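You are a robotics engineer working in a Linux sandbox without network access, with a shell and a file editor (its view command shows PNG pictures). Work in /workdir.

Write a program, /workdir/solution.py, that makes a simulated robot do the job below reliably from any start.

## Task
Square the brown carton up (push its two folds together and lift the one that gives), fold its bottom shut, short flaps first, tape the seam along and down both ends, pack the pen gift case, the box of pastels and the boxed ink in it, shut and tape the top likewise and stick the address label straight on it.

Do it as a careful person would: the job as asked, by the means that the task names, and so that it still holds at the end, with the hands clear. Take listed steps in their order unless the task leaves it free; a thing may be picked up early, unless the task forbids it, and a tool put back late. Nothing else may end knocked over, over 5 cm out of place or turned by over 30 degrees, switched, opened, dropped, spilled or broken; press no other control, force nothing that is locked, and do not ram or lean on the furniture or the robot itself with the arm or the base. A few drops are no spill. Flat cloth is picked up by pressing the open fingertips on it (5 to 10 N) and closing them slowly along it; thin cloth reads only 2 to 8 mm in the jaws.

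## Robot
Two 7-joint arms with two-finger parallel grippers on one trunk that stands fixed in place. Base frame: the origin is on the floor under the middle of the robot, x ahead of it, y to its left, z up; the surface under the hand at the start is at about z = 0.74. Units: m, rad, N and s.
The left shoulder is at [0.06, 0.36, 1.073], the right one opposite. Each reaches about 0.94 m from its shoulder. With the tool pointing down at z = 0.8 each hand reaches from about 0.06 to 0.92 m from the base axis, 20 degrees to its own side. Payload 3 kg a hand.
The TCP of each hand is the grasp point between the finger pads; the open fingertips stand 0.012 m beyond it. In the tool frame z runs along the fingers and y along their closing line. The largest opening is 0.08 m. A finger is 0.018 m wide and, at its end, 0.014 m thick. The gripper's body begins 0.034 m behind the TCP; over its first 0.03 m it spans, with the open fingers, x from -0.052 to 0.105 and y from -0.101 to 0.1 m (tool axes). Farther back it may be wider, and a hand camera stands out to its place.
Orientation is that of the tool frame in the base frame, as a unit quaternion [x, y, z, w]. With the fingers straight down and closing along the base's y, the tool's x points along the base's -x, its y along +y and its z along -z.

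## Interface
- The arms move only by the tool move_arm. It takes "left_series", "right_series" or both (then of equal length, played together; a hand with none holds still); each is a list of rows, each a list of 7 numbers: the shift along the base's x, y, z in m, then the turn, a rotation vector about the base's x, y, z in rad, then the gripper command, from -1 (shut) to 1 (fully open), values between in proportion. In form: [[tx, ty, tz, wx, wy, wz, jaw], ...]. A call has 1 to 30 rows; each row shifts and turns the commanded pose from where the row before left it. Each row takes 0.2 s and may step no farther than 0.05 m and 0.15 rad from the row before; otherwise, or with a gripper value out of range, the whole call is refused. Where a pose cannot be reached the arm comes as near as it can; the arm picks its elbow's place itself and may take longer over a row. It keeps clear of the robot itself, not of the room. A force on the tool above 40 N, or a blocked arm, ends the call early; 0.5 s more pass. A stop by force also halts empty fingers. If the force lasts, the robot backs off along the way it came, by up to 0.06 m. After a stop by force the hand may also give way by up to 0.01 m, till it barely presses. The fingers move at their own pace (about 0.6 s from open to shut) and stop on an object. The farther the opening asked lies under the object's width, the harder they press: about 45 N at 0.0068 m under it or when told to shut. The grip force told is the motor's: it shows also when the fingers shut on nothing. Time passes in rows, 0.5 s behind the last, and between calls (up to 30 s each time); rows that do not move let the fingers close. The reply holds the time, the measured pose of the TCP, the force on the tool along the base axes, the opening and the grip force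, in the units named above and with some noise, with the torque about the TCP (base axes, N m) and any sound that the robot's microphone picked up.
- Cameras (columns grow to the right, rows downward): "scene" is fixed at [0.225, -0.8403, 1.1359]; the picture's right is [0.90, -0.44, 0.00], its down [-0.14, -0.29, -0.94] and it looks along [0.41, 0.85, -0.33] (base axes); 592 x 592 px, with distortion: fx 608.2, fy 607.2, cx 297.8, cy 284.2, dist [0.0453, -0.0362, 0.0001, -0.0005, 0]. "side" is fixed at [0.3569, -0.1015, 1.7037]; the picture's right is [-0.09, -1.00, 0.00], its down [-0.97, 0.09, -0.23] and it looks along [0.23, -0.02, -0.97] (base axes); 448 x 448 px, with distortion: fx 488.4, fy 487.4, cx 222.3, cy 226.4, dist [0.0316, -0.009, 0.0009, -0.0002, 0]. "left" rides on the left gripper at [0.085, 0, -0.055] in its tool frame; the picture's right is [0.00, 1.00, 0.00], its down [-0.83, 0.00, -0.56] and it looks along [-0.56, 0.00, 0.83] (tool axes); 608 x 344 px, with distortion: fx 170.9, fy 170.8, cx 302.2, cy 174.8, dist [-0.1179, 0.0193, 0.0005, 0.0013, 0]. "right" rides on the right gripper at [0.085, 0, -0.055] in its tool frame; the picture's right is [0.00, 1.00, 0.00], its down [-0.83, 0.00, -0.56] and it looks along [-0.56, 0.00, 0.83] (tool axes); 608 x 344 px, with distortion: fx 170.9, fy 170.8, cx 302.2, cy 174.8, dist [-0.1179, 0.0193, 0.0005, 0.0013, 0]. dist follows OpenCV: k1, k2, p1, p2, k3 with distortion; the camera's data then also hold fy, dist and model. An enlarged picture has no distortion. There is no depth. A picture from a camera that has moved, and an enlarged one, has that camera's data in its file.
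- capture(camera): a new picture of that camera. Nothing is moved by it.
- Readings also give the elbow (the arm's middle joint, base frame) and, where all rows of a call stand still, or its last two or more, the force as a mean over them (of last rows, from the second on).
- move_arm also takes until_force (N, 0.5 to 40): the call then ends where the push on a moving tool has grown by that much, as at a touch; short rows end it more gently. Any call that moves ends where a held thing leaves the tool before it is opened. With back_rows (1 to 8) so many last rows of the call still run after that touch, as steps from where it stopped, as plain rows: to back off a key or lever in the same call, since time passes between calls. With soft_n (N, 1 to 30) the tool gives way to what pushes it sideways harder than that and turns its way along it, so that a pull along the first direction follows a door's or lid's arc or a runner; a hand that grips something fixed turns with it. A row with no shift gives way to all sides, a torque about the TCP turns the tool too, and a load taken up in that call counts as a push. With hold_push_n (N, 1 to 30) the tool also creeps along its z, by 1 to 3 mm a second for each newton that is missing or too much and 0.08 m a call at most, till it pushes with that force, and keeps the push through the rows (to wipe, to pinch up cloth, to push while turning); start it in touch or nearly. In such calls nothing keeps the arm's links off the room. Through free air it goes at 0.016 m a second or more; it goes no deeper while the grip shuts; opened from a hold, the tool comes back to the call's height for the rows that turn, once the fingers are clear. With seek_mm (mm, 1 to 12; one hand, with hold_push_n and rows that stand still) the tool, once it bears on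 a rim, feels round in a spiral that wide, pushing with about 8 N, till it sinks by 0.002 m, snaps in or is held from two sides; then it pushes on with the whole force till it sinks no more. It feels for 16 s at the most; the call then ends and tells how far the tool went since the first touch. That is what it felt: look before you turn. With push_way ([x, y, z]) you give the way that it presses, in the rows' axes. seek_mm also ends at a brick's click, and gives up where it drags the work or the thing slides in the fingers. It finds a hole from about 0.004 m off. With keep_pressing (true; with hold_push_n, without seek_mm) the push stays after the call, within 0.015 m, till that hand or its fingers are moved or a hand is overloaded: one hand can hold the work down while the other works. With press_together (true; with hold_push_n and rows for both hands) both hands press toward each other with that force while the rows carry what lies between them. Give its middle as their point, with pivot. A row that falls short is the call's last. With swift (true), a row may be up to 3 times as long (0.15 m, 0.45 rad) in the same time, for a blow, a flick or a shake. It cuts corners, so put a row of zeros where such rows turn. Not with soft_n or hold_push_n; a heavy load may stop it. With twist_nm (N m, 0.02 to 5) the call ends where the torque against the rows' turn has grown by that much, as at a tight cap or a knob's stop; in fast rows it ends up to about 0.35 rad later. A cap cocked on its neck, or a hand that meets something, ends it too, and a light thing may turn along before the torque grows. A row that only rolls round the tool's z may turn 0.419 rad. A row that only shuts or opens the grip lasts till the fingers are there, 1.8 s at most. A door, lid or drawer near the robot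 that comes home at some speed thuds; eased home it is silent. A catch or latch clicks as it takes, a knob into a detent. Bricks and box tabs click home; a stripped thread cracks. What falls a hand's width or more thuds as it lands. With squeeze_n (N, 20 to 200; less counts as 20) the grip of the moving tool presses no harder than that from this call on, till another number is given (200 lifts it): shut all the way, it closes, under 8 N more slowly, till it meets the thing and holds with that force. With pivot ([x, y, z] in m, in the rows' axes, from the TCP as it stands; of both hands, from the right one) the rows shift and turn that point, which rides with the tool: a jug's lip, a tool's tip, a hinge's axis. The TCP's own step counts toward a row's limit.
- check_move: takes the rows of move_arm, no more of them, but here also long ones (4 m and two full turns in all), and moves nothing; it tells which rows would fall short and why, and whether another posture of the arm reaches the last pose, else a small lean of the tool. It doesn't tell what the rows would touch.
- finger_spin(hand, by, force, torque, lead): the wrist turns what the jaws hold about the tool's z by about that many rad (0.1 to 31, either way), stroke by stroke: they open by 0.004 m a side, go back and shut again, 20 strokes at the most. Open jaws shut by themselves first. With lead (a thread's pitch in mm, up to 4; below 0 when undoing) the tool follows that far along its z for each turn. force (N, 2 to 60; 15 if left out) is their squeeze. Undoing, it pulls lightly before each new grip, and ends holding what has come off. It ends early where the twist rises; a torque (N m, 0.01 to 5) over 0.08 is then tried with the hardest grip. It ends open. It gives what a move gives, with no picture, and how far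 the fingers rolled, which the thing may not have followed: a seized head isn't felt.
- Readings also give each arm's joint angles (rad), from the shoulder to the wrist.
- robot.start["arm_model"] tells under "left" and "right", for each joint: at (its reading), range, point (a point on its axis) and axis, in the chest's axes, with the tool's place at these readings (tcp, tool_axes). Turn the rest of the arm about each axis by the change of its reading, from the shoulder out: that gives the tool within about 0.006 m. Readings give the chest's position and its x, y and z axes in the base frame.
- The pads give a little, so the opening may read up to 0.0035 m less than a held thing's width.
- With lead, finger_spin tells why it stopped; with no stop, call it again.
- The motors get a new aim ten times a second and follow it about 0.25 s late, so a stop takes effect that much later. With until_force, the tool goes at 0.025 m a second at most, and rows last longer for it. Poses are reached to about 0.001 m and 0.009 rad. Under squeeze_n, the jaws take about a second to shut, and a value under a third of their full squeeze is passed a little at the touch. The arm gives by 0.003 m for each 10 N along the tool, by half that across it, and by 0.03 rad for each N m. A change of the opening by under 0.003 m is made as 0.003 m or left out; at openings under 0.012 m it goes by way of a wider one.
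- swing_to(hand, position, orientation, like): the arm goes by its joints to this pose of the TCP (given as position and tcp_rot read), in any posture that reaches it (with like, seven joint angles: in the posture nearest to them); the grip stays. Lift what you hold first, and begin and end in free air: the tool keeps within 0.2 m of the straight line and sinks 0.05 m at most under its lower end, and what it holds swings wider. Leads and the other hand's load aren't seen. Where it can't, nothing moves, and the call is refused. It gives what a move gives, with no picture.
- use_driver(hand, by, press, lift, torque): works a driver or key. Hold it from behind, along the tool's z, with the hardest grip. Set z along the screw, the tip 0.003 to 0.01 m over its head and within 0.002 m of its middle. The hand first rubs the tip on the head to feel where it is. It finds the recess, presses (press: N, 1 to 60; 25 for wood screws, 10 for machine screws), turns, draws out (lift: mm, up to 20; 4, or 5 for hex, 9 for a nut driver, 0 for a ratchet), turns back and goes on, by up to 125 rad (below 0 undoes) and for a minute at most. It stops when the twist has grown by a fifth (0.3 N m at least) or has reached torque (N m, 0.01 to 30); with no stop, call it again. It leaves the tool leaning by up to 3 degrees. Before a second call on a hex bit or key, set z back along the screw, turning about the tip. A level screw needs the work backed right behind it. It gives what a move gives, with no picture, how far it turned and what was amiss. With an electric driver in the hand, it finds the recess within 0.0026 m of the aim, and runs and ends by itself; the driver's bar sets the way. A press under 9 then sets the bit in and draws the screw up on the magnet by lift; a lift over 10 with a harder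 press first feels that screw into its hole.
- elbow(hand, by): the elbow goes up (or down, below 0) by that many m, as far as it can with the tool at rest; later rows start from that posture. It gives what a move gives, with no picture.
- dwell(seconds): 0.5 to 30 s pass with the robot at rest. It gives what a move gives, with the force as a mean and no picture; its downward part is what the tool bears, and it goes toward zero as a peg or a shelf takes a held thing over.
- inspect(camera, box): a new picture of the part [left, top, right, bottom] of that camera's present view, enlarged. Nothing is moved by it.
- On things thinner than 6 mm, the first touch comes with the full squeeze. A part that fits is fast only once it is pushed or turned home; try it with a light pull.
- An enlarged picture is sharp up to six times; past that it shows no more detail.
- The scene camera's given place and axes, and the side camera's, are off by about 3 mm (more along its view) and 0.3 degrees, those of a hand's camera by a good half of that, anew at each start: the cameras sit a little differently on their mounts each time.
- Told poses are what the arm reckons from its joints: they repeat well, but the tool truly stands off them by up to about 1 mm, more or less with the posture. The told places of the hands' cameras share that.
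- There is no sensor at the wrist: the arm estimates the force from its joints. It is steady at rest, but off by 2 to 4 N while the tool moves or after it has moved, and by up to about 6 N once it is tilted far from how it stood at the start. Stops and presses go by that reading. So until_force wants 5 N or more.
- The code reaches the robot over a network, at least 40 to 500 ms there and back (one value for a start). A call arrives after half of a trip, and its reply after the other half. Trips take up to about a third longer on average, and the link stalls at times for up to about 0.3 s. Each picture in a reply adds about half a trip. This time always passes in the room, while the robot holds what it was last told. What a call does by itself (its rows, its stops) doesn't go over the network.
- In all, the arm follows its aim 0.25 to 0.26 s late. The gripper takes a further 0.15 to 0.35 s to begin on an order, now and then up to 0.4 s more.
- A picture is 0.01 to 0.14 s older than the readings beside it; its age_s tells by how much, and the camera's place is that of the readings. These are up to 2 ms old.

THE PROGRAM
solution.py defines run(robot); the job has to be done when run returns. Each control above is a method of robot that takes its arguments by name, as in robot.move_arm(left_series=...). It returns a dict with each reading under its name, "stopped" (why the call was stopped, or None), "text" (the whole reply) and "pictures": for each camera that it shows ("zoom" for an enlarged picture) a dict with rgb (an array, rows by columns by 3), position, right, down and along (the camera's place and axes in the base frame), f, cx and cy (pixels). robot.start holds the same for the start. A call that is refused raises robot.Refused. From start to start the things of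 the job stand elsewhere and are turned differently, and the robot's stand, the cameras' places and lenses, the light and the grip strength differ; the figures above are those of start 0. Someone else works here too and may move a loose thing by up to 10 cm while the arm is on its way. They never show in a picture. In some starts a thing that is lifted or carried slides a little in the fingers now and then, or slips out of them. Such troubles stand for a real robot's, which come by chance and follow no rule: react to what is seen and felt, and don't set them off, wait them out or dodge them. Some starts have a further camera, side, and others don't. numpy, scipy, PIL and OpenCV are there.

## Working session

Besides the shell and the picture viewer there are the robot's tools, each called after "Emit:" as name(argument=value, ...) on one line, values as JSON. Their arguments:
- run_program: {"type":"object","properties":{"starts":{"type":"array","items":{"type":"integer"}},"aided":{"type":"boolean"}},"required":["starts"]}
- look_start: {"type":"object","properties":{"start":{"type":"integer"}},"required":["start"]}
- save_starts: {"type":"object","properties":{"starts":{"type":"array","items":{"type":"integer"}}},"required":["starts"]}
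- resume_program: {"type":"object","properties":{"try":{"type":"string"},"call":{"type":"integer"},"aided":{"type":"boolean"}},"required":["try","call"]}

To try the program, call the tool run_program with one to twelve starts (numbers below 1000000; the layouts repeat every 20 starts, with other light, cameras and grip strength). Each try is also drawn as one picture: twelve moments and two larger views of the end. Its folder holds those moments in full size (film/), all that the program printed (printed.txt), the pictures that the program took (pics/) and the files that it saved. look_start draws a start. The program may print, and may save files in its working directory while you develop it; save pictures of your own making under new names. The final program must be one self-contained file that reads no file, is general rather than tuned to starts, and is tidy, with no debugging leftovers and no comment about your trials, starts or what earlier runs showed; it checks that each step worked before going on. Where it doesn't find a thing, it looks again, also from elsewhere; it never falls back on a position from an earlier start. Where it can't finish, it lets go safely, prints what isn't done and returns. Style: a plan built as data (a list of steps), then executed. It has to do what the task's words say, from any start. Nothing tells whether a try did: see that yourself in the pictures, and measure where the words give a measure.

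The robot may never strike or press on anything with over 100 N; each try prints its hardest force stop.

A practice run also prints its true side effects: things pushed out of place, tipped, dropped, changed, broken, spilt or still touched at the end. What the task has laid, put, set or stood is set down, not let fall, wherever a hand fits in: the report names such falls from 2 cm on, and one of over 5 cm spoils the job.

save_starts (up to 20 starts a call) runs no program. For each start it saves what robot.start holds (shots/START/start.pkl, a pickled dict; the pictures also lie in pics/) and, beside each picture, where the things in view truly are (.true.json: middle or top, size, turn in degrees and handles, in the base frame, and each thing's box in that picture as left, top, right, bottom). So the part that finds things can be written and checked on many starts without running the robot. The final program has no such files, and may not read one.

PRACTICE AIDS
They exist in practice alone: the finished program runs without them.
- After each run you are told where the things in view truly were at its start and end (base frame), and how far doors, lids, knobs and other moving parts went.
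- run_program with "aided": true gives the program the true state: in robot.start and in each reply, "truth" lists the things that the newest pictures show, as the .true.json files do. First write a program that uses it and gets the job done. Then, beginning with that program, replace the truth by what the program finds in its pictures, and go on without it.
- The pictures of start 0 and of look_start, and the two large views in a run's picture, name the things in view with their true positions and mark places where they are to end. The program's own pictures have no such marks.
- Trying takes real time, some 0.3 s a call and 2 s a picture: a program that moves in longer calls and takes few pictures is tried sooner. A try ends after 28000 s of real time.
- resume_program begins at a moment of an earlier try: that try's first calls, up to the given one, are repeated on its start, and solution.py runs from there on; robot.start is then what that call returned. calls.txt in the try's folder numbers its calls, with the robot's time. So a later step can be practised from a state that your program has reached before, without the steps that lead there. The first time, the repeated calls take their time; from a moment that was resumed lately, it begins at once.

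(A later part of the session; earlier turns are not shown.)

```bash
cd /workdir && cat src/c_motion.py src/d_find.py
```

```text
# ---------------------------------------------------------------- motion

BASE = Spot(0, 0, 0)
TRAVEL, LOW_TRAVEL = 0.34, 0.26             # heights of a hand on its way
SIDES = {"left": -1, "right": 1}
PARKED = {"left": Pose(vec(0.42, 0.25, TRAVEL), down(160), 0.08), "right": Pose(vec(0.42, -0.56, TRAVEL), down(200), 0.08)}
MIDDLE_BEARING = {"left": 90, "right": 225}  # of the camera, in the wrist's range
# The hands point down or at each other. They change over in one place; of each posture, the tool's axes and the joints (rad) there.
CHANGING_PLACE = {"left": vec(0.48, -0.05, TRAVEL), "right": vec(0.48, -0.49, TRAVEL)}
POSTURES = {"down": {"left": (down(140), [0.65, 0.11, 0.13, 1.91, -0.02, 1.13, 0.09]),
                     "right": (down(220), [-0.14, -0.34, -0.15, 2.4, -0.06, 1.07, -0.95])},
            "level": {"left": (tool(-Y, Z), [0.42, 0.1, 0.1, 2.35, 1.96, 1.22, 0.64]),
                      "right": (tool(Y, Z), [-0.36, 0.29, -0.41, 2.05, 1.06, 2.16, 0.61])}}
HAND_BALLS = np.array([*[(0, y, -0.055, 0.021) for y in np.linspace(-0.083, 0.083, 8)],
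                       *[(0, y, -0.088, 0.028) for y in np.linspace(-0.076, 0.076, 6)],
                       (-0.04, 0, -0.068, 0.02), (0.055, 0, -0.07, 0.02), (0.093, 0, -0.072, 0.023),
                       (0, 0, -0.145, 0.047), (0, 0, -0.185, 0.052), (0, 0, -0.22, 0.052), (0, 0, -0.258, 0.056)])


def hand_balls(pose):
    """The hand as balls: x, y, z and radius."""
    fingers = [(0, side * (pose.width / 2 + 0.8 * r), z, r) for side in (-1, 1) for z, r in ((0.004, 0.009), (-0.011, 0.011), (-0.027, 0.014))]
    balls = np.vstack([fingers, HAND_BALLS])
    return np.c_[balls[:, :3] @ pose.R.T + pose.p, balls[:, 3]]


def wrists(hand, spot, poses):
    """Where the forearm ends in each of these poses."""
    fingers = np.array([pose.R[:, 2] for pose in poses]) @ spot.R.T
    behind = spot.world([pose.p for pose in poses]) - 0.21 * fingers
    aside = np.cross(fingers, np.cross(SHOULDER[hand] - behind, fingers))
    return behind + 0.088 * aside / np.linalg.norm(aside, axis=1, keepdims=True)


def reach_margin(hand, spot, poses):
    """How far these poses are from stretching the arm, or from folding it up fully."""
    span = np.linalg.norm(wrists(hand, spot, poses) - SHOULDER[hand], axis=1)
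    return min(0.718 - span.max(), span.min() - 0.2)


def shoulder_room(balls):
    """The least distance between balls and the right arm's shoulder and column."""
    away = balls[:, :3] - SHOULDER["right"]
    gaps = np.minimum(np.linalg.norm(away, axis=1) - SHOULDER_RADIUS, np.linalg.norm(away[:, :2], axis=1) - COLUMN_RADIUS)
    return (gaps - balls[:, 3]).min()


def raised(hand, pose, height):
    """A pose of the base frame at that height, drawn toward the shoulder as far as the arm's length demands."""
    pose, shoulder = pose._replace(p=np.r_[pose.p[:2], height]), np.r_[SHOULDER[hand][:2], height]
    nearer = (shifted(pose, share * (shoulder - pose.p)) for share in np.arange(0, 0.4, 0.01))
    return next((near for near in nearer if reach_margin(hand, BASE, [near]) > 0.015), pose)


def pair(pose_of, *case):
    """The poses of both hands, from a function of a hand's side."""
    return {hand: pose_of(side, *case) for hand, side in SIDES.items()}


def both(pose_of, *cases):
    """The ways of both hands, through each of these cases."""
    return {hand: [pose_of(side, *case) for case in cases] for hand, side in SIDES.items()}


def rotation_between(start, end):
    return Rotation.from_matrix(end @ start.T).as_rotvec()


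class Body:
    """The robot, moved by hand poses that are given in a frame on the table."""

    def __init__(self, robot):
        self.robot, self.readings = robot, robot.start
        self.aim = {hand: self.pose(hand) for hand in HANDS}
        self.posture = "down"
        self.heard = ""
        self.moves = 0

    def call(self, control, **arguments):
        reply = getattr(self.robot, control)(**arguments)
        self.heard += str(reply.get("heard") or "")
        if "left_position" in reply:
            self.readings = reply
            self.moves += 1
        return reply

    def pose(self, hand):
        R = Rotation.from_quat(self.readings[hand + "_tcp_rot"]).as_matrix()
        return Pose(vec(*self.readings[hand + "_position"]), R, self.opening(hand))

    def opening(self, hand):
        return float(self.readings[hand + "_opening"])

    def force(self, hand, frame=BASE):
        return vec(*self.readings[hand + "_contact_force"]) @ frame.R

    def aimed(self, hand, frame=BASE):
        return frame.inside(self.aim[hand])

    def settle(self):
        """Take the poses that the hands have as their aims."""
        self.aim = {hand: self.pose(hand)._replace(width=aim.width) for hand, aim in self.aim.items()}

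    def rows(self, ways, step, swing):
        """Cut the ways into rows of move_arm, each with the poses that it leads to."""
        now, rows = dict(self.aim), []
        for leg in range(max(map(len, ways.values()))):
            goals = {hand: Pose(*(old if new is None else new for old, new in zip(now[hand], way[min(leg, len(way) - 1)])))
                     for hand, way in ways.items()}
            changes = {hand: np.r_[goal.p - now[hand].p, rotation_between(now[hand].R, goal.R)] for hand, goal in goals.items()}
            count = int(max(max(np.linalg.norm(c[:3]) / step, np.degrees(np.linalg.norm(c[3:])) / swing) for c in changes.values()) + 0.999)
            for _ in range(max(count, 1)):
                row = {hand: change / max(count, 1) for hand, change in changes.items()}
                now = {**now, **{hand: Pose(now[hand].p + part[:3], Rotation.from_rotvec(part[3:]).as_matrix() @ now[hand].R, goals[hand].width)
                                 for hand, part in row.items()}}
                rows.append(({hand: [*part.tolist(), min(float(now[hand].width) / 0.04 - 1, 1.0)] for hand, part in row.items()}, now))
        return rows

    def move(self, frame, step=0.03, swing=7, left=None, right=None, **options):
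        """Move through one pose or a list of them. True if a touch that was asked for ended the move."""
        ways = {hand: [frame.pose(pose) for pose in (way if isinstance(way, list) else [way])]
                for hand, way in zip(HANDS, (left, right)) if way is not None}
        rows = self.rows(ways, step, swing)
        for first in range(0, len(rows), 30):
            part = rows[first:first + 30]
            reply = self.call("move_arm", **{hand + "_series": [row[hand] for row, _ in part] for hand in ways}, **options)
            self.aim = part[-1][1]
            short = [line for line in reply["text"].splitlines() if "out of reach" in line]
            if short or reply["stopped"]:
                self.settle()
                if short:
                    raise OutOfReach(short[0])
                require("as much as was asked" in reply["stopped"], reply["stopped"])
                return True
        return False

    def shift(self, hand, by, step=0.03, **options):
        return self.move(BASE, step, **{hand: shifted(self.aimed(hand), by)}, **options)

    def grip(self, hand, width, **options):
        """Open or shut the fingers; gives the opening."""
        self.move(BASE, **{hand: [self.aimed(hand)._replace(width=width)] * (7 if width == 0 else 4)}, **options)
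        return self.opening(hand)

    def holds(self, hand):
        return self.aim[hand].width == 0 and self.opening(hand) > 0.012

    def lower(self, frame, step=0.008, **poses):
        """Go to poses that should be free."""
        if self.move(frame, step, **poses, until_force=10):
            raise Trouble("something is in the fingers' way")

    def reach_under(self, frame, way):
        """Move the left hand; the right elbow gives way where it has to."""
        for _ in range(3):
            try:
                return self.move(frame, left=way)
            except OutOfReach:
                self.call("elbow", hand="right", by=-0.04)
        return self.move(frame, left=way)

    def wait(self, seconds):
        self.call("dwell", seconds=seconds)

    def rise(self, height=TRAVEL):
        self.settle()
        low = {hand: self.aimed(hand) for hand in HANDS if self.aimed(hand).p[2] < height - 0.02}
        if low:
            self.move(BASE, 0.04, **{hand: [shifted(pose, max(0.15 - pose.p[2], 0) * Z), raised(hand, pose, height)] for hand, pose in low.items()})

    def travel(self, frame, height=TRAVEL, step=0.045, **goals):
        """Bring hands that point more or less down up, round by the way the wrists allow, and over their goals."""
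        self.rise(height)
        self.take_posture("down")
        starts, goals = {hand: self.aimed(hand) for hand in HANDS}, {hand: BASE.inside(frame.pose(goal)) for hand, goal in goals.items()}
        ends = {hand: raised(hand, goals[hand], max(height, goals[hand].p[2])).p if hand in goals else starts[hand].p for hand in HANDS}
        closing = np.linalg.norm(ends["left"] - ends["right"]) < min(0.36, np.linalg.norm(starts["left"].p - starts["right"].p))
        crowded = np.linalg.norm(starts["left"].p - starts["right"].p) < 0.3
        ways = {}
        for hand, goal in goals.items():
            start = starts[hand]
            first, last = (nearest(bearing(pose.R[:, 0]), MIDDLE_BEARING[hand]) for pose in (start, goal))
            halfway = down((first + last) / 2) if abs(last - first) > 90 else Rotation.from_matrix([start.R, goal.R]).mean().as_matrix()
            shares = (0, 0, 1) if closing else (1, 1, 1) if crowded else (0.5, 1, 1)
            ways[hand] = [Pose(start.p + shares[0] * (ends[hand] - start.p), start.R, goal.width)] if crowded and not closing else []
            ways[hand] += [Pose(start.p + share * (ends[hand] - start.p), R, goal.width) for share, R in zip(shares, (halfway, goal.R, goal.R))]
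        self.move(BASE, step, 8.4, **ways)

    def travel_alone(self, frame, hand, goal, height=TRAVEL):
        """Bring one hand over its goal, and the other out of its way."""
        self.travel(BASE, height, **{**PARKED, hand: BASE.inside(frame.pose(goal))})

    def take_posture(self, posture):
        if posture != self.posture:
            self.swing(posture)

    def swing(self, posture):
        """Bring both arms into a posture by their joints, however they have wound up."""
        places = {hand: Pose(CHANGING_PLACE[hand], R, 0.08) for hand, (R, _) in POSTURES[self.posture].items()}
        if self.posture == "down":
            self.travel(BASE, **places)
        else:
            self.move(BASE, 0.04, **places)
        self.posture = posture
        for hand, (R, joints) in POSTURES[posture].items():
            self.call("swing_to", hand=hand, position=BASE.world(CHANGING_PLACE[hand]).tolist(),
                      orientation=Rotation.from_matrix(R).as_quat().tolist(), like=joints)
        self.settle()


# ---------------------------------------------------------------- finding things

class Table(namedtuple("Table", "front left right")):
    """Where the table top's edges lie."""

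    def supports(self, point, inset=0.035):
        return self.front + inset < point[0] < self.front + 0.6 - inset and self.right + inset < point[1] < self.left - inset


Thing = namedtuple("Thing", "spot size", defaults=(None,))
Carton = namedtuple("Carton", "spot shape skew long")
CLEAR = 0.5                                 # a fit with a lower score has found nothing


def best_of(fits, score=lambda found: found.score):
    found = max(fits, key=score, default=None)
    return found if found and score(found) > CLEAR else None


def symmetry(thing):
    """The least turn that leaves a thing as it was."""
    return 360 if thing.size is None else 90 if thing.size[0] == thing.size[1] else 180


def area(patch):
    return len(patch) * TopView.CELL ** 2


def find_table(views):
    patches = TopView(views, 0).patches(TABLE_GREEN, close=5, thin=7)
    if not patches or area(patches[0]) < 0.1:
        return None
    points = np.vstack([patch for patch in patches if area(patch) > 0.2 * area(patches[0])])

    def extent(axis, least):
        values, counts = np.unique(points[:, axis].round(4), return_counts=True)
        return values[counts * TopView.CELL > least][[0, -1]]

    return Table(extent(0, 0.25)[0], *extent(1, 0.12)[::-1])


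def find_flat(views, table):
    """The flat carton; its x runs from the fold that the upper layer's slots are nearer to."""
    patches = [patch for patch in TopView(views, 0.008).patches(BROWN, close=5, thin=15) if area(patch) > 0.04 and table.supports(patch.mean(0), 0)]
    guesses = [Spot(*patch.mean(0), bearing(np.linalg.eigh(np.cov(patch.T))[1][:, 1])) for patch in patches]
    found = best_of(fit(views, lambda: FLAT_FACES, BROWN, guess.moved(yaw=yaw)) for guess in guesses for yaw in (-12, 0, 12))
    if found is None:
        return None

    def slot_darkness(spot):
        grid = np.array([[(x, y, 0.009) for y in (*np.linspace(-0.11, -0.06, 12), *np.linspace(0.06, 0.11, 12))] for x in np.arange(-0.05, -0.019, 0.001)])
        lines = [sample(view.colours[..., 2], view.project(spot.world(grid))).mean(1) for view in views]
        return sum(np.median(line) - line.min() for line in lines)

    return Thing(max(found.spot, found.spot.moved(yaw=180), key=slot_darkness))


def find_leaflet(views, table, flat):
    """The middle of the leaflet's foot; it leans back along its x."""
    top, middle = TopView(views, 0), (table.left + table.right) / 2
    green, edge = top.mask(TABLE_GREEN), []
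    for column in np.flatnonzero(abs(top.YS - middle) < 0.13):
        local = flat.local(np.c_[top.XS, np.full((len(top.XS), 2), top.YS[column])])
        free = (green[:, column] > 0) | ((abs(local[:, 0]) < FLAT_HALF + 0.012) & (abs(local[:, 1]) < OPEN_END + 0.012))
        covered = np.convolve(~free & (top.XS > table.front + 0.2), np.ones(25), "valid") > 23
        if covered.any():
            edge.append((top.XS[covered.argmax() + 1], top.YS[column] - middle))
    if len(edge) < 40:
        return None
    x, y = np.array(edge).T
    slope = np.median((x[25:] - x[:-25]) / (y[25:] - y[:-25]))
    return Spot(np.median(x - slope * y), middle, -np.degrees(np.arctan(slope)))


def label_faces(height):
    return quad(vec(-LABEL[0] / 2, -LABEL[1] / 2, height), LABEL[0] * X, LABEL[1] * Y)[None]


def find_label(views, height, where, colour=PAPER):
    """The label at this height, among the places that a test allows; its x points away from the robot."""
    patches = [patch for view in views for patch in TopView([view], height).patches(colour, thin=3)
               if np.allclose(rectangle(patch)[1], LABEL, atol=0.03) and where(patch.mean(0))]
    found = best_of(fit(views, lambda: label_faces(height), colour, rectangle(patch)[0], reaches=(6, 4, 3, 2)) for patch in patches)
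    return found and found.spot._replace(yaw=nearest(found.spot.yaw, 0, 180))


def filled(views, faces, colour):
    """The share of a model's picture that has the colour."""
    inside = [view.mask(colour)[(view.silhouette(faces) > 0) & (view.valid > 0)] for view in views]
    return np.concatenate(inside).mean() if sum(map(len, inside)) else 0.0


def find_good(views, name, table):
    """A good on the table: on its base, or else on its side."""
    colour, (length, width, height) = GOODS_COLOUR[name], GOODS[name]
    patches = TopView(views, 0.7 * height).patches(colour, close=7, thin=3, any_view=True)
    guesses = [rectangle(patch)[0].moved(yaw=yaw) for patch in patches for yaw in ((0, 30, 60) if length == width else (0,))
               if 0.25 < area(patch) / (length * width) < 4.5 and table.supports(patch.mean(0), 0)]
    for size in ((length, width, height), (length, height, width)):
        faces = standing(size)
        found = best_of((fit(views, lambda: faces, colour, guess, reaches=(8, 6, 4, 3, 2)) for guess in guesses),
                        lambda one: one.score * min(1.0, filled(views, one.spot.world(faces), colour) / 0.45))
        if found:
            return Thing(found.spot, size)
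    return None


def find_gun(views, table):
    """The gun, lying on its side: a long blue handle with a round blue hub near one end."""
    patches = [patch for patch in TopView(views, 0.05).patches(BLUE, thin=3) if area(patch) > 0.001 and table.supports(patch.mean(0), 0)]
    guesses = []
    for handle, hub in product(patches, repeat=2):
        way = hub.mean(0) - handle.mean(0)
        if 0.08 < np.linalg.norm(way) < 0.16 and rectangle(hub)[1][1] > 0.055:
            spot = rectangle(handle)[0]
            guesses.append(Spot(*hub.mean(0), nearest(spot.yaw, bearing(way), 180)).moved(*-GUN_HUB[:2]))
    found = best_of(fit(views, lambda: GUN_BLUE, BLUE, guess, reaches=(8, 5, 3, 2, 2)) for guess in guesses)
    return found and Thing(found.spot)


def find_carton(views, shapes, near):
    """The squared carton, in the one of these shapes that fits best, with its skew and its long flaps' angles."""
    def fitted(shape, spot):
        def faces(skew, *long):
            return shape._replace(upper=(*long, *shape.upper[2:])).faces(skew)

        found = fit(views, faces, BROWN, spot, (shape.skew, *shape.upper[:2]))
        return found.score, Carton(found.spot, shape, found.extra[0], found.extra[1:])

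    def elsewhere():
        for shape in shapes:
            spots = [Spot(*patch.mean(0), near.yaw) for patch in TopView(views, shape.middle).patches(BROWN, close=7, thin=9)]
            for spot, yaw in product([spot for spot in spots if spot.distance(near) < 0.2][:1], range(-75, 91, 15)):
                yield fitted(shape, fitted(shape, spot.moved(yaw=yaw))[1].spot)

    def score(candidate):
        return candidate[0]

    found = best_of((fitted(shape, near) for shape in shapes), score)
    if not found or found[1].spot.distance(near) > 0.02 or score(found) < 0.65:
        found = best_of(filter(None, [found, *elsewhere()]), score)
    return found and found[1]


def tape_shows(views, carton):
    """For each stretch of the seam and for both ends, whether it is more orange than the card beside it.

    The tape shines, so a stretch need only show in one view.
    """
    top = (carton.shape.middle + SHUT_END) * Z
    lines = [*np.linspace(top - 0.1 * X, top + 0.1 * X, 32).reshape(8, 4, 3), *(top + end * HALF_L * X - np.linspace(0.01 * Z, 0.035 * Z, 4) for end in (-1, 1))]
    grid = carton.spot.world(np.array(lines)[:, :, None] + np.outer([7, -7, 12, -12, 40, -40, 50, -50], Y / 1000))
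    shown = np.zeros(len(lines), bool)
    for view in views:
        tints, along = sample((view.colours @ ORANGE.contrast).astype("f4"), view.project(grid)), carton.spot.local(view.position)[0]
        facing = np.r_[[True] * 8, along < -0.17, along > 0.17] & sample(view.valid, view.project(grid)).all((1, 2))
        shown |= facing & ((tints[..., :4] - tints[..., 4:]).mean(2).min(1) > 0.07)
    return shown


# Where the left hand stands to look: ahead of a spot, to the left of it, how it turns its camera
# to face the spot and how high. The right hand mirrors that.
WIDE = [(0, 0.25, 0, TRAVEL), (0.16, 0.27, 0, TRAVEL), (-0.06, 0.3, 25, 0.42)]
AROUND = [(0, 0.16, 90, 0.37), (-0.06, 0.16, 40, TRAVEL), (-0.13, 0.2, 30, 0.4)]
CLOSE = [(-0.1, 0, 0, LOW_TRAVEL), (-0.07, 0.09, 50, LOW_TRAVEL), (0, 0.13, 90, LOW_TRAVEL), (-0.14, 0.04, 10, TRAVEL)]
OPPOSITE = [(-0.05, 0.2, 0, TRAVEL), (0.05, 0.2, 180, TRAVEL)]


class Eyes:
    """The hands' cameras, and what has been learnt about them."""

    def __init__(self, body):
        self.body = body
        self.table_colour = dict.fromkeys(HANDS)
        self.offset = {hand: np.zeros(3) for hand in HANDS}
        self.last, self.views = None, []

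    def view(self, hand):
        hidden = np.vstack([hand_balls(self.body.pose(other)) for other in HANDS])
        view = View(self.body.call("capture", camera=hand)["pictures"][hand], self.table_colour[hand], hidden)
        view.position += self.body.pose(hand).R @ self.offset[hand]
        self.table_colour[hand] = view.table_colour
        return view

    def look(self, spot, station, hands=HANDS):
        """The views from a station, taken anew unless the hands are still there."""
        ahead, aside, turned, height = station
        if not (self.last and self.last[:3] == (self.body.moves, station, hands) and self.last[3].distance(spot) < 0.04):
            poses = {hand: Pose(vec(spot.x + ahead, spot.y - SIDES[hand] * aside, height), down(180 + SIDES[hand] * turned), 0.08) for hand in hands}
            self.body.travel(BASE, height, **{**PARKED, **poses})
            self.views = [self.view(hand) for hand in hands]
            self.last = (self.body.moves, station, hands, spot)
        return self.views

    def look_from(self, frame, poses):
        self.body.travel(frame, **poses)
        self.body.move(frame, 0.04, **poses)
        return [self.view(hand) for hand in poses]

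    def search(self, what, finder, spot, stations, hands=HANDS):
        """Look from one station after another till the finder has its thing."""
        for station in stations:
            found = finder(self.look(spot, station, hands))
            if found:
                return found
        raise Trouble(f"the {what} is not to be seen")

    def calibrate(self, flat):
        """A camera's offset shows with opposite signs when it sees the flat carton from opposite sides."""
        first, second = ([fit([view], lambda: FLAT_FACES, BROWN, flat) for view in self.look(flat, station)] for station in OPPOSITE)
        for hand, a, b in zip(HANDS, first, second):
            offset = (a.spot.world([0, 0, 0]) - b.spot.world([0, 0, 0])) / 2
            if min(a.score, b.score) > CLEAR and np.linalg.norm(offset) < 0.008:
                self.offset[hand] += offset @ self.body.pose(hand).R
```

```bash
cd /workdir && cat src/e_poses.py src/f_room.py
```

```text
# ---------------------------------------------------------------- hand poses

TIP, BACKSTOP = (0, 0, 0.012), (-0.008, 0, 0.009)   # points of the fingers, in the tool's axes

# Squaring, in a frame at the fold that stays down, x along the carton.
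SQUARING_YAW = -90
SLIDE = 0.11                                # how far the carton is slid along while it rises


def leaned(lean, camera):
    return turn(Y, -lean) @ tool(-Z, camera)


def beside_fold(side, gap, height):
    """Fingers on end beside one of the flat carton's two folds."""
    return touching(vec(FLAT_HALF + side * (FLAT_HALF + gap), 0, height), leaned(9.5 + side / 2, side * X), TIP, 0.05)


def arc(angle):
    return WIDTH * vec(cos(angle), 0, sin(angle))


def slid(angle):
    return np.interp(angle, (44, 64), (0, SLIDE))


def rising_fold(angle):
    return vec(slid(angle) + LENGTH, 0, 2 * BOARD) + arc(angle)


def fold_on_fingers(angle, along=0.0, up=0.0):
    """The right fingers' flanks against the rising fold."""
    return touching(rising_fold(angle) + vec(along, 0, up), leaned(np.interp(angle, (40, 85), (10, 35)), X), (-0.0105, 0, -0.018), 0.05)


def fold_under_hand(angle, up=0.0):
    """The right hand's heel on the top wall, with its fingers behind the fold."""
    return touching(rising_fold(angle) + vec(-0.0545, 0, up), leaned(np.interp(angle, (104, 135), (35, 56)), X), (-0.052, 0, -0.05), 0.05)


def backstop(angle, point):
    """The left fingers behind the other fold, which lean away as the wall rises."""
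    way = vec(slid(angle), 0, np.interp(angle, (32, 44, 60, 76), (0, 0.0035, 0.0065, 0.014)))
    return touching(point + way, leaned(np.interp(angle, (44, 60, 76), (9, 14, 34)), -X), BACKSTOP, 0.05)


# All further poses are in a frame under the carton's middle, x along the carton.
class Quarter(namedtuple("Quarter", "before after axis angle grip roll tilts swing")):
    """A quarter turn between both hands. The left wrist can't point along its arm, so the carton may be swung round meanwhile."""

    def heading(self, share):
        return turn(Z, self.swing * min(1, 2.5 * share))

    def attitude(self, share):
        return self.heading(share) @ turn(self.axis, share * self.angle)


STAND_UP = Quarter(LYING, BOTTOM_UP, X, -90, vec(0, -0.018, 0.04), 20, (0, 0), 0)
TIP_OVER = Quarter(BOTTOM_UP.flaps(90, 90), ON_END, Y, 90, vec(-0.02, 0, 0.01), -50, (33, 0), -30)
SET_UPRIGHT = Quarter(ON_END, UPRIGHT, Y, 90, vec(-0.034, 0, 0.018), -78, (0, 8), 0)


def clamp(side, quarter, gap, share=0.0, lift=0.0):
    """Fingertips on two opposite walls, at a share of the quarter turn."""
    Q, tilt = quarter.attitude(share), np.interp(share, (0, 0.4, 1), (quarter.tilts[0] * (side < 0), 0, quarter.tilts[1]))
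    out, camera = side * Q @ quarter.axis, Q @ turn(quarter.axis, quarter.roll) @ Z
    point = (depth(quarter.before.centred() @ Q.T) + lift) * Z + Q @ quarter.grip + (quarter.axis @ (HALF_L, HALF_W, 0) + gap) * out
    return touching(point, tool(-cos(tilt) * out - sin(tilt) * camera, cos(tilt) * camera - sin(tilt) * out), (0.008, 0, 0.0115), 0.035)


def level_lookout(side, quarter):
    out = side * quarter.heading(1) @ quarter.axis
    return Pose((quarter.axis @ (HALF_L, HALF_W, 0) + 0.07) * out + 0.3 * Z, tool(-out, Z), 0.08)


def flap_point(hinge, angle, radius, thickness):
    """(outward, up) of a point on a flap, from its wall's line and the carton's middle."""
    return thickness * cos(angle) - radius * sin(angle), hinge + radius * cos(angle) + thickness * sin(angle)


def on_short_flap(side, shape, angle, up=0.0):
    """One finger behind a short flap, the other outside the carton."""
    out, height = flap_point(SHORT_HINGE, angle, np.interp(angle, (0, 90, 135), (0.06, 0.043, 0.038)), 0.0096)
    width = np.interp(angle, (10, 65), (0.014, 0.08))
    point = vec(side * (HALF_L - BOARD / 2 + out), -0.035 if shape.lower == OPEN else -0.01, shape.middle + height + up)
    R = leaned((side > 0) * np.interp(angle, (10, 70), (8, 4)), -Y)
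    return touching(point, R, (0, -side * np.sign(R[0, 1]) * (width / 2 + 0.007), 0.005), width)


def on_long_flap(side, shape, angle, up=0.0, away=0.0, inside=False):
    """Both fingers on the outside of a long flap, or on its inside."""
    face = -1 if inside else 1
    out, height = flap_point(LONG_HINGE, angle, np.interp(-angle if inside else angle, (-85, -50, 0, 90), (0.064, 0.056, 0.056, 0.046)), 0.0076 * face)
    lean = 20 if inside else np.interp(angle, (-45, -15), (26, 22))
    point = vec(side * 0.04, side * (HALF_W - BOARD / 2 + out + away), shape.middle + height + up)
    return touching(point, turn(X, -side * lean) @ tool(-Z, side * Y), (-0.003 * face, 0, 0.0055), 0.08)


def astride_flaps(shape, angle, along, up=0.0):
    """One of the left fingers on each long flap."""
    out, height = flap_point(LONG_HINGE, angle, 0.052, BOARD / 2)
    width = min(2 * (HALF_W - BOARD / 2 + out), 0.08) if along > 0 else 0.06
    return touching(vec(along, 0, shape.middle + height + up), leaned(-8 if along > 0 else 10, X), TIP, width)


BESIDE_GUN = Pose(vec(-0.015, -0.2, TRAVEL), down(0), 0.08)


def gun_at(shape, along, up, lean, aside=0.0):
    """The right hand's pose that has the gun's roller there, from the middle of the carton's top."""
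    toward_roller, toward_blade = vec(-sin(lean), 0, -cos(lean)), vec(-cos(lean), 0, sin(lean))
    R = np.stack([toward_roller, toward_blade, np.cross(toward_roller, toward_blade)], 1)
    return Pose(vec(along, aside, shape.middle + SHUT_END + up) + R @ (GUN_GRIP.p - GUN_ROLLER), R @ GUN_GRIP.R, 0.0)


def gun_beside(shape):
    return gun_at(shape, 0, 0.1, 0, 0.12)


def gun_balls(pose):
    R = pose.R @ GUN_GRIP.R.T
    return np.c_[pose.p + (GUN_BALLS[:, :3] - GUN_GRIP.p) @ R.T, GUN_BALLS[:, 3]]


def on_gun(up=0.0, width=0.055):
    """In the frame of the lying gun."""
    return Pose(GUN_GRIP.p + (GUN_HEIGHT + up) * Z, GUN_GRIP.R, width)


def carrying_gun(spot):
    """In the base frame: the gun as it lies at that spot, but raised and drawn back."""
    return Pose(vec(0.45, spot.y, TRAVEL), spot.R @ GUN_GRIP.R, 0.0)


OVER_ENDS = [(0.135, 0.0, 0.08), (0.135, 0.04, 0.12)]


def over_end(side, shape, along, aside, up):
    """A hand's camera beyond an end of the carton, looking back at it."""
    return Pose(vec(side * along, side * aside, shape.middle + SHUT_END + up), down(90 - 90 * side), 0.08)


LABEL_ASIDE = -0.022                        # from the seam; the leaflet shows the label on one flap
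LABEL_PUSHES = (0, 0.02, 0.03, 0.04, 0.05)  # how far the carton may be pushed away to give the left wrist room


def at_near_end(gap, up=0.0):
    return touching(vec(HALF_L + gap, 0, 0.068 + up), leaned(-8, X), (-0.009, 0, 0.012), 0.08)


def label_hand(point, way, width, slant=41):
    """The left fingers one over the other, slanting down along a way."""
    return Pose(point, tool(cos(slant) * way - sin(slant) * Z, np.cross(Z, way)), width)


def at_feeder(ahead, up, width=0.0):
    """In the frame of the label on its feeder."""
    return label_hand(vec(ahead, 0, FEEDER[2] + up), X, width)


def laying_label(along, up, slant=41, width=0.0):
    return label_hand(vec(along, LABEL_ASIDE, 2 * SHUT_END + up), -X, width, slant)


# The label's free end comes down first. Then the lower finger slides out from under the other end.
LAYING = [laying_label(*place) for place in ((0.02, 0.12), (0.018, 0.082), (0.03, 0.066), (0.042, 0.048), (0.05, 0.032), (0.052, 0.026))]
LEAVING = [laying_label(*place, 0.008) for place in ((0.066, 0.026, 46), (0.078, 0.03, 51), (0.082, 0.05, 58))]


def dabbing(along, up):
    return touching(vec(along, 0, 2 * SHUT_END + up), down(0), TIP, 0.03)


# Packing. A good is taken near its end, slantwise, so that its other end hangs low in the carton.
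Packing = namedtuple("Packing", "end above pitch place yaw")
PACKING = {"pen case": Packing(0.066, 0.004, 13, vec(-0.047, 0.021, 0.069), 10),
           "pastels": Packing(0.036, 0.004, 25, vec(0.045, -0.017, 0.069), -170),
           "ink": Packing(0.0, -0.008, 0, vec(-0.003, -0.016, 0.075), 0)}


def on_good(name, size):
    """In the good's frame."""
    end, above, pitch = PACKING[name][:3]
    return Pose(vec(-end, 0, size[2] + above), leaned(pitch, X), size[1] + 0.022)


def in_carton(name):
    return Pose(PACKING[name].place, down(PACKING[name].yaw), 0.0)


# A thing is slid over the table between the fingers, or under their tips.
Hold = namedtuple("Hold", "hand pose pinch")


def holds_on_flat(hand, way):
    """The two hands stand side by side when the flat carton has turned half of the way."""
    side, across = SIDES[hand], -90 - (way[0].yaw + way[-1].yaw) / 2
    points = [np.clip((offset + side * 0.125) * turn(Z, across) @ X, (-1, -0.1, 0), (1, 0.1, 0)) + 0.02 * Z for offset in (0.03, 0)]
    return [Hold(hand, Pose(point, down(across + 90 - side * camera), 0.02), False) for point in points for camera in (90, 110, 125, 70)]


def on_flap(shape):
    return Hold("right", Pose(vec(0, HALF_W - BOARD / 2, shape.middle + OPEN_END - 0.018), down(0), 0.05), True)


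def holds_on(name, size):
    if name == GUN:
        return [Hold("right", on_gun(), True)]
    length, width, height = size
    if height > width:
        holds = [(Pose(height * Z, down(0), width + 0.022), True)]
    else:
        holds = [(Pose((height + 0.002) * Z, down(0), width + 0.022), True), (Pose((height + TIP[2]) * Z, down(90), 0.045), False)]
    holds += [(Pose(vec(0.012 - length / 2, 0, max(height - 0.012, 0.024)), leaned(lean, X), width + 0.016), True) for lean in (0, 25, 50)]
    return [Hold(hand, Pose(turn(Z, yaw) @ pose.p, turn(Z, yaw) @ pose.R, pose.width), pinch)
            for pose, pinch in holds for hand in HANDS for yaw in range(0, 360, 90 if length == width else 180)]


# ---------------------------------------------------------------- room to work

Solid = namedtuple("Solid", "middle R half")
MARGIN, SCANT = 0.012, 0.006                # room that is sought, and room that will do


def solid(spot, low, high, lean=0.0):
    R = spot.R @ turn(Y, lean)
    return Solid(spot.world([0, 0, 0]) + R @ (vec(*low) + high) / 2, R, (vec(*high) - low) / 2)


def solids_of(name, thing):
    if name == GUN:
        boxes = [((-0.058, -0.012, 0), (0.075, 0.03, 0.046)), ((0.075, -0.032, 0), (0.185, 0.082, 0.058)), ((0.185, -0.055, 0), (0.25, 0.01, 0.058))]
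    elif name == FLAT:
        boxes = [((-FLAT_HALF, -OPEN_END, 0), (FLAT_HALF, OPEN_END, 0.008))]
    elif name == CARTON:
        boxes = [((-HALF_L, -HALF_W, 0), (HALF_L, HALF_W, SHUT_END + OPEN_END)), ((-HALF_L, -HALF_W - FLAP, 0.09), (HALF_L, HALF_W + FLAP, 0.12))]
    else:
        boxes = [(vec(*thing.size) * (-0.5, -0.5, 0), vec(*thing.size) * (0.5, 0.5, 1))]
    return [solid(thing.spot, *box) for box in boxes]


def placed(spot, balls):
    return np.c_[spot.world(balls[:, :3]), balls[:, 3]]


def clearance(balls, solids):
    """The least distance between balls and solids; below 0 where they overlap."""
    gaps = [1.0]
    for middle, R, half in solids:
        beyond = abs((balls[:, :3] - middle) @ R) - half
        gaps.append((np.linalg.norm(np.maximum(beyond, 0), axis=1) + np.minimum(beyond.max(1), 0) - balls[:, 3]).min())
    return min(gaps)


def face_balls(faces, spacing=0.03):
    """Faces as a net of points."""
    nets = []
    for corner, next_a, _, next_b in faces:
        a, b = (np.linspace(corner * 0, end - corner, 2 + int(np.linalg.norm(end - corner) / spacing)) for end in (next_a, next_b))
        nets.append((corner + a[:, None] + b).reshape(-1, 3))
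    points = np.vstack(nets)
    return np.c_[points, np.zeros(len(points))]


FLAT_BALLS = face_balls(FLAT_FACES[-1:])


def hand_room(hand, pose, spots, solids):
    """The least room that a hand has in a pose, and above it, in each of these frames."""
    balls = np.vstack([hand_balls(shifted(pose, up * Z)) for up in (0, 0.035, 0.07)])
    turned = max(abs(nearest(spot.yaw + bearing(pose.R[:, 0]) - MIDDLE_BEARING[hand], 0)) for spot in spots)
    return min(clearance(np.vstack([placed(spot, balls) for spot in spots]), solids), 0.002 * (145 - turned),
               *(reach_margin(hand, spot, [pose]) for spot in spots))


class Sweep:
    """The space that a part of the job takes, in its own frame."""

    def __init__(self, left=(), right=(), faces=(), gun=()):
        self.poses = {"left": list(left), "right": [*right, *gun]}
        self.foreign = np.vstack([*map(hand_balls, left), *map(gun_balls, gun)])  # to the right arm
        balls = np.vstack([self.foreign, *map(hand_balls, self.poses["right"]), *map(face_balls, faces)])
        self.balls = balls[balls[:, 2] - balls[:, 3] < LEAFLET[2]]
        self.low = self.balls[self.balls[:, 2] - self.balls[:, 3] < 0.08]

    def reach(self, spot):
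        return min(reach_margin(hand, spot, poses) for hand, poses in self.poses.items() if poses)


def turning_sweep(quarters):
    ways, faces, heading = {hand: [] for hand in HANDS}, [], np.eye(3)
    for quarter in quarters:
        for hand, way in both(clamp, *[(quarter, *case) for case in ((0.025, 0), (0, 0), (0, 0.5), (0, 1), (0.025, 1))]).items():
            ways[hand] += [Pose(heading @ pose.p, heading @ pose.R, pose.width) for pose in way]
        faces += [resting(quarter.before.centred() @ (heading @ quarter.attitude(share)).T) for share in (0, 0.33, 0.67, 1)]
        heading = heading @ quarter.heading(1)
    return ways, faces


def squaring_sweep():
    ways, faces = turning_sweep([STAND_UP])
    along = (SLIDE + LENGTH / 2) * X
    return Sweep([beside_fold(-1, 0.016, 0.002), backstop(86, vec(0, 0, 0.006)), *[shifted(pose, along) for pose in ways["left"]]],
                 [beside_fold(1, 0.016, 0.002), fold_on_fingers(11, 0.02), *[fold_on_fingers(angle) for angle in (32, 50, 64, 86)],
                  fold_under_hand(122), *[shifted(pose, along) for pose in ways["right"]]],
                 [FLAT_FACES + FLAT_HALF * X, *[part + along for part in faces]])


def working_sweep():
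    ways, faces = turning_sweep([TIP_OVER, SET_UPRIGHT])
    shapes = (BOTTOM_UP, UPRIGHT)
    for more in (both(on_short_flap, *product(shapes, (-15, 146))), both(on_long_flap, *product(shapes, (-15, 90))),
                 both(on_long_flap, (UPRIGHT, -95, 0, 0.024), (UPRIGHT, -132, 0, 0, True)),
                 both(over_end, *[(shape, *place) for shape in shapes for place in OVER_ENDS])):
        ways = {hand: ways[hand] + more[hand] for hand in HANDS}
    taping = ((-0.135, 0.1, -8), (-0.135, -0.05, -8), (0.1, 0.005, 50), (0.126, 0.005, 68), (0.126, -0.04, 68), (0.135, -0.043, 42))
    left = [*(astride_flaps(shape, *case) for shape in shapes for case in ((35, 0.04, 0.05), (90, 0.04), (90, -0.065))),
            *(shifted(in_carton(name), up * Z) for name in GOODS for up in (0, 0.1)), *(shifted(pose, -np.median(LABEL_PUSHES) * X) for pose in LAYING + LEAVING)]
    return Sweep(ways["left"] + left, ways["right"],
                 faces + [UPRIGHT.flaps(SPLAYED, 0).faces()], [gun_at(shape, *place) for shape in shapes for place in taping])


class Room:
    """What stands on the table, and where the work fits in."""

    def __init__(self, table, leaflet, label):
        self.table, self.label = table, label
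        half = vec(*FEEDER) / 2
        self.fixed = [solid(leaflet.moved(-0.013), (0, -0.26, 0), (0.15, 0.26, np.hypot(LEAFLET[0], LEAFLET[2])), np.degrees(np.arctan2(LEAFLET[0], LEAFLET[2]))),
                      solid(label.moved(0.026), half * (-1, -1, 0), half * (1, 1, 2)),
                      solid(label, (-LABEL[0] / 2, -LABEL[1] / 2, FEEDER[2] - 0.004), (0, LABEL[1] / 2, FEEDER[2] + 0.002))]
        self.loose = {}

    def besides(self, *names):
        return self.fixed + [part for name, thing in self.loose.items() if name not in names for part in solids_of(name, thing)]

    def margin_at(self, sweep, spot):
        """The least room to spare: to the fixed things, to the arms' reach and to the right shoulder."""
        foreign = np.vstack([placed(spot, sweep.foreign), *(np.r_[wrist, WRIST_RADIUS] for wrist in wrists("left", spot, sweep.poses["left"]))])
        return min(clearance(placed(spot, sweep.balls), self.fixed), sweep.reach(spot) + MARGIN, shoulder_room(foreign))

    def best_spot(self, sweep, spots, near):
        """Of these spots, one with room to spare that has few loose things in the way."""
        loose = [solids_of(name, self.loose[name]) for name in (GUN, *GOODS)]

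        def merit(spot):
            low = placed(spot, sweep.low)
            gaps = np.array([clearance(low, parts) for parts in loose])
            return 10 * min(self.margin_at(sweep, spot), 0.025) + 0.5 * np.minimum(gaps, 0.02).sum() - 0.2 * spot.distance(near)

        return max(spots, key=merit)

    def working_spot(self, sweep):
        grid = product(np.arange(0.12, 0.28, 0.015), np.arange(0.28, 0.58, 0.02), range(200, 221, 5))
        return self.best_spot(sweep, [Spot(self.table.front + x, self.table.left - y, yaw) for x, y, yaw in grid], Spot(0.5, self.table.left - 0.43, 0))

    def squaring_spot(self, sweep, working):
        grid = product(np.arange(0.12, 0.24, 0.015), np.arange(0.18, 0.46, 0.015))
        spots = [Spot(self.table.front + x, self.table.left - y, SQUARING_YAW) for x, y in grid]
        return self.best_spot(sweep, spots, Spot(working.x, self.table.left - 0.26, 0))

    def drag_way(self, start, end):
        """Spots on a way for the flat carton that keeps it clear of other things."""
        solids, end = self.besides(GUN, FLAT), end._replace(yaw=nearest(end.yaw, start.yaw))

        def way(share, turned, nearer):
            x, y, _ = start.toward(end, share)
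            via = Spot(max(x - nearer, self.table.front + 0.08), y, start.toward(end, turned).yaw)
            return [a.toward(b, part) for a, b in ((start, via), (via, end)) for part in (0.25, 0.5, 0.75, 1)]

        ways = [way(*choice) for choice in product((0.5, 1, 0), (0.5, 0, 1), (0, 0.04))]
        return max(ways, key=lambda spots: sum(min(clearance(placed(spot, FLAT_BALLS), solids), 0.015) for spot in spots))

    def drag_holds(self, way):
        solids = self.besides(FLAT)
        return [max(holds_on_flat(hand, way), key=lambda hold: min(hand_room(hold.hand, hold.pose, way, solids), MARGIN)) for hand in HANDS]

    def grasp(self, name, good, carton):
        """The frame in which the left hand best takes a good to pack it, and the room that it has there."""
        solids = self.besides(FLAT, CARTON, *list(GOODS)[:list(GOODS).index(name) + 1]) + solids_of(CARTON, Thing(carton))
        spots = [good.spot.moved(yaw=yaw) for yaw in range(0, 360, symmetry(good))]
        rooms = [(spot, hand_room("left", on_good(name, good.size), [spot], solids)) for spot in spots]
        return max(rooms, key=lambda room: min(room[1], MARGIN) - 1e-5 * abs(nearest(room[0].yaw - 130, 0)))

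    def room_of(self, name, thing, busy, carton):
        """How well a loose thing stands: clear of the work, and so that it can be packed."""
        room = clearance(busy, solids_of(name, thing))
        return room if name == GUN or room < 0 else min(room, self.grasp(name, thing, carton)[1])

    def parking(self, name, busy, carton):
        """The shortest slide that gives a loose thing room, as spots on its way and the hold for it."""
        thing, solids, best = self.loose[name], self.besides(name), (-1.0, None, None)
        outline = np.vstack([face_balls(block(-half, half) + middle - TABLE * Z) for middle, _, half in solids_of(name, thing._replace(spot=BASE))])
        steps = np.arange(-0.24, 0.25, 0.02)
        for x, y, yaw in sorted(product(steps, steps, (0, -25, 25, -50, 50)), key=lambda move: np.hypot(*move[:2]) + 0.001 * abs(move[2])):
            end = Spot(thing.spot.x + x, thing.spot.y + y, thing.spot.yaw + yaw)
            if not all(self.table.supports(part.middle) for part in solids_of(name, thing._replace(spot=end))):
                continue
            room = self.room_of(name, thing._replace(spot=end), busy, carton)
            if room > best[0]:
                way = [thing.spot.toward(end, share) for share in (0, 0.25, 0.5, 0.75, 1)]
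                gaps = [clearance(placed(spot, outline), solids) for spot in way]
                room = min(room, gaps[-1], min(gaps[1:]) + MARGIN - min(gaps[0], SCANT), MARGIN)
                choices = [(min(room, hand_room(hold.hand, hold.pose, way, solids) + SCANT), way, hold) for hold in holds_on(name, thing.size)]
                best = max(best, *choices, key=lambda choice: choice[0])
            if best[0] >= MARGIN:
                break
        return best[1:]

    def clearing(self, busy, carton):
        """The slides that give the gun and the goods room: of each the name, the way and the hold."""
        before, plans = self.loose, []
        for order in permutations(GOODS):
            self.loose, slides = dict(before), []
            for name in (GUN, *order):
                if self.room_of(name, self.loose[name], busy, carton) < SCANT:
                    way, hold = self.parking(name, busy, carton)
                    self.loose[name] = self.loose[name]._replace(spot=way[-1])
                    slides.append((name, way, hold))
            plans.append((min(self.room_of(name, self.loose[name], busy, carton) for name in GOODS), slides))
            if plans[-1][0] >= SCANT:
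                break
        self.loose = before
        return max(plans, key=lambda plan: plan[0])[1]
```

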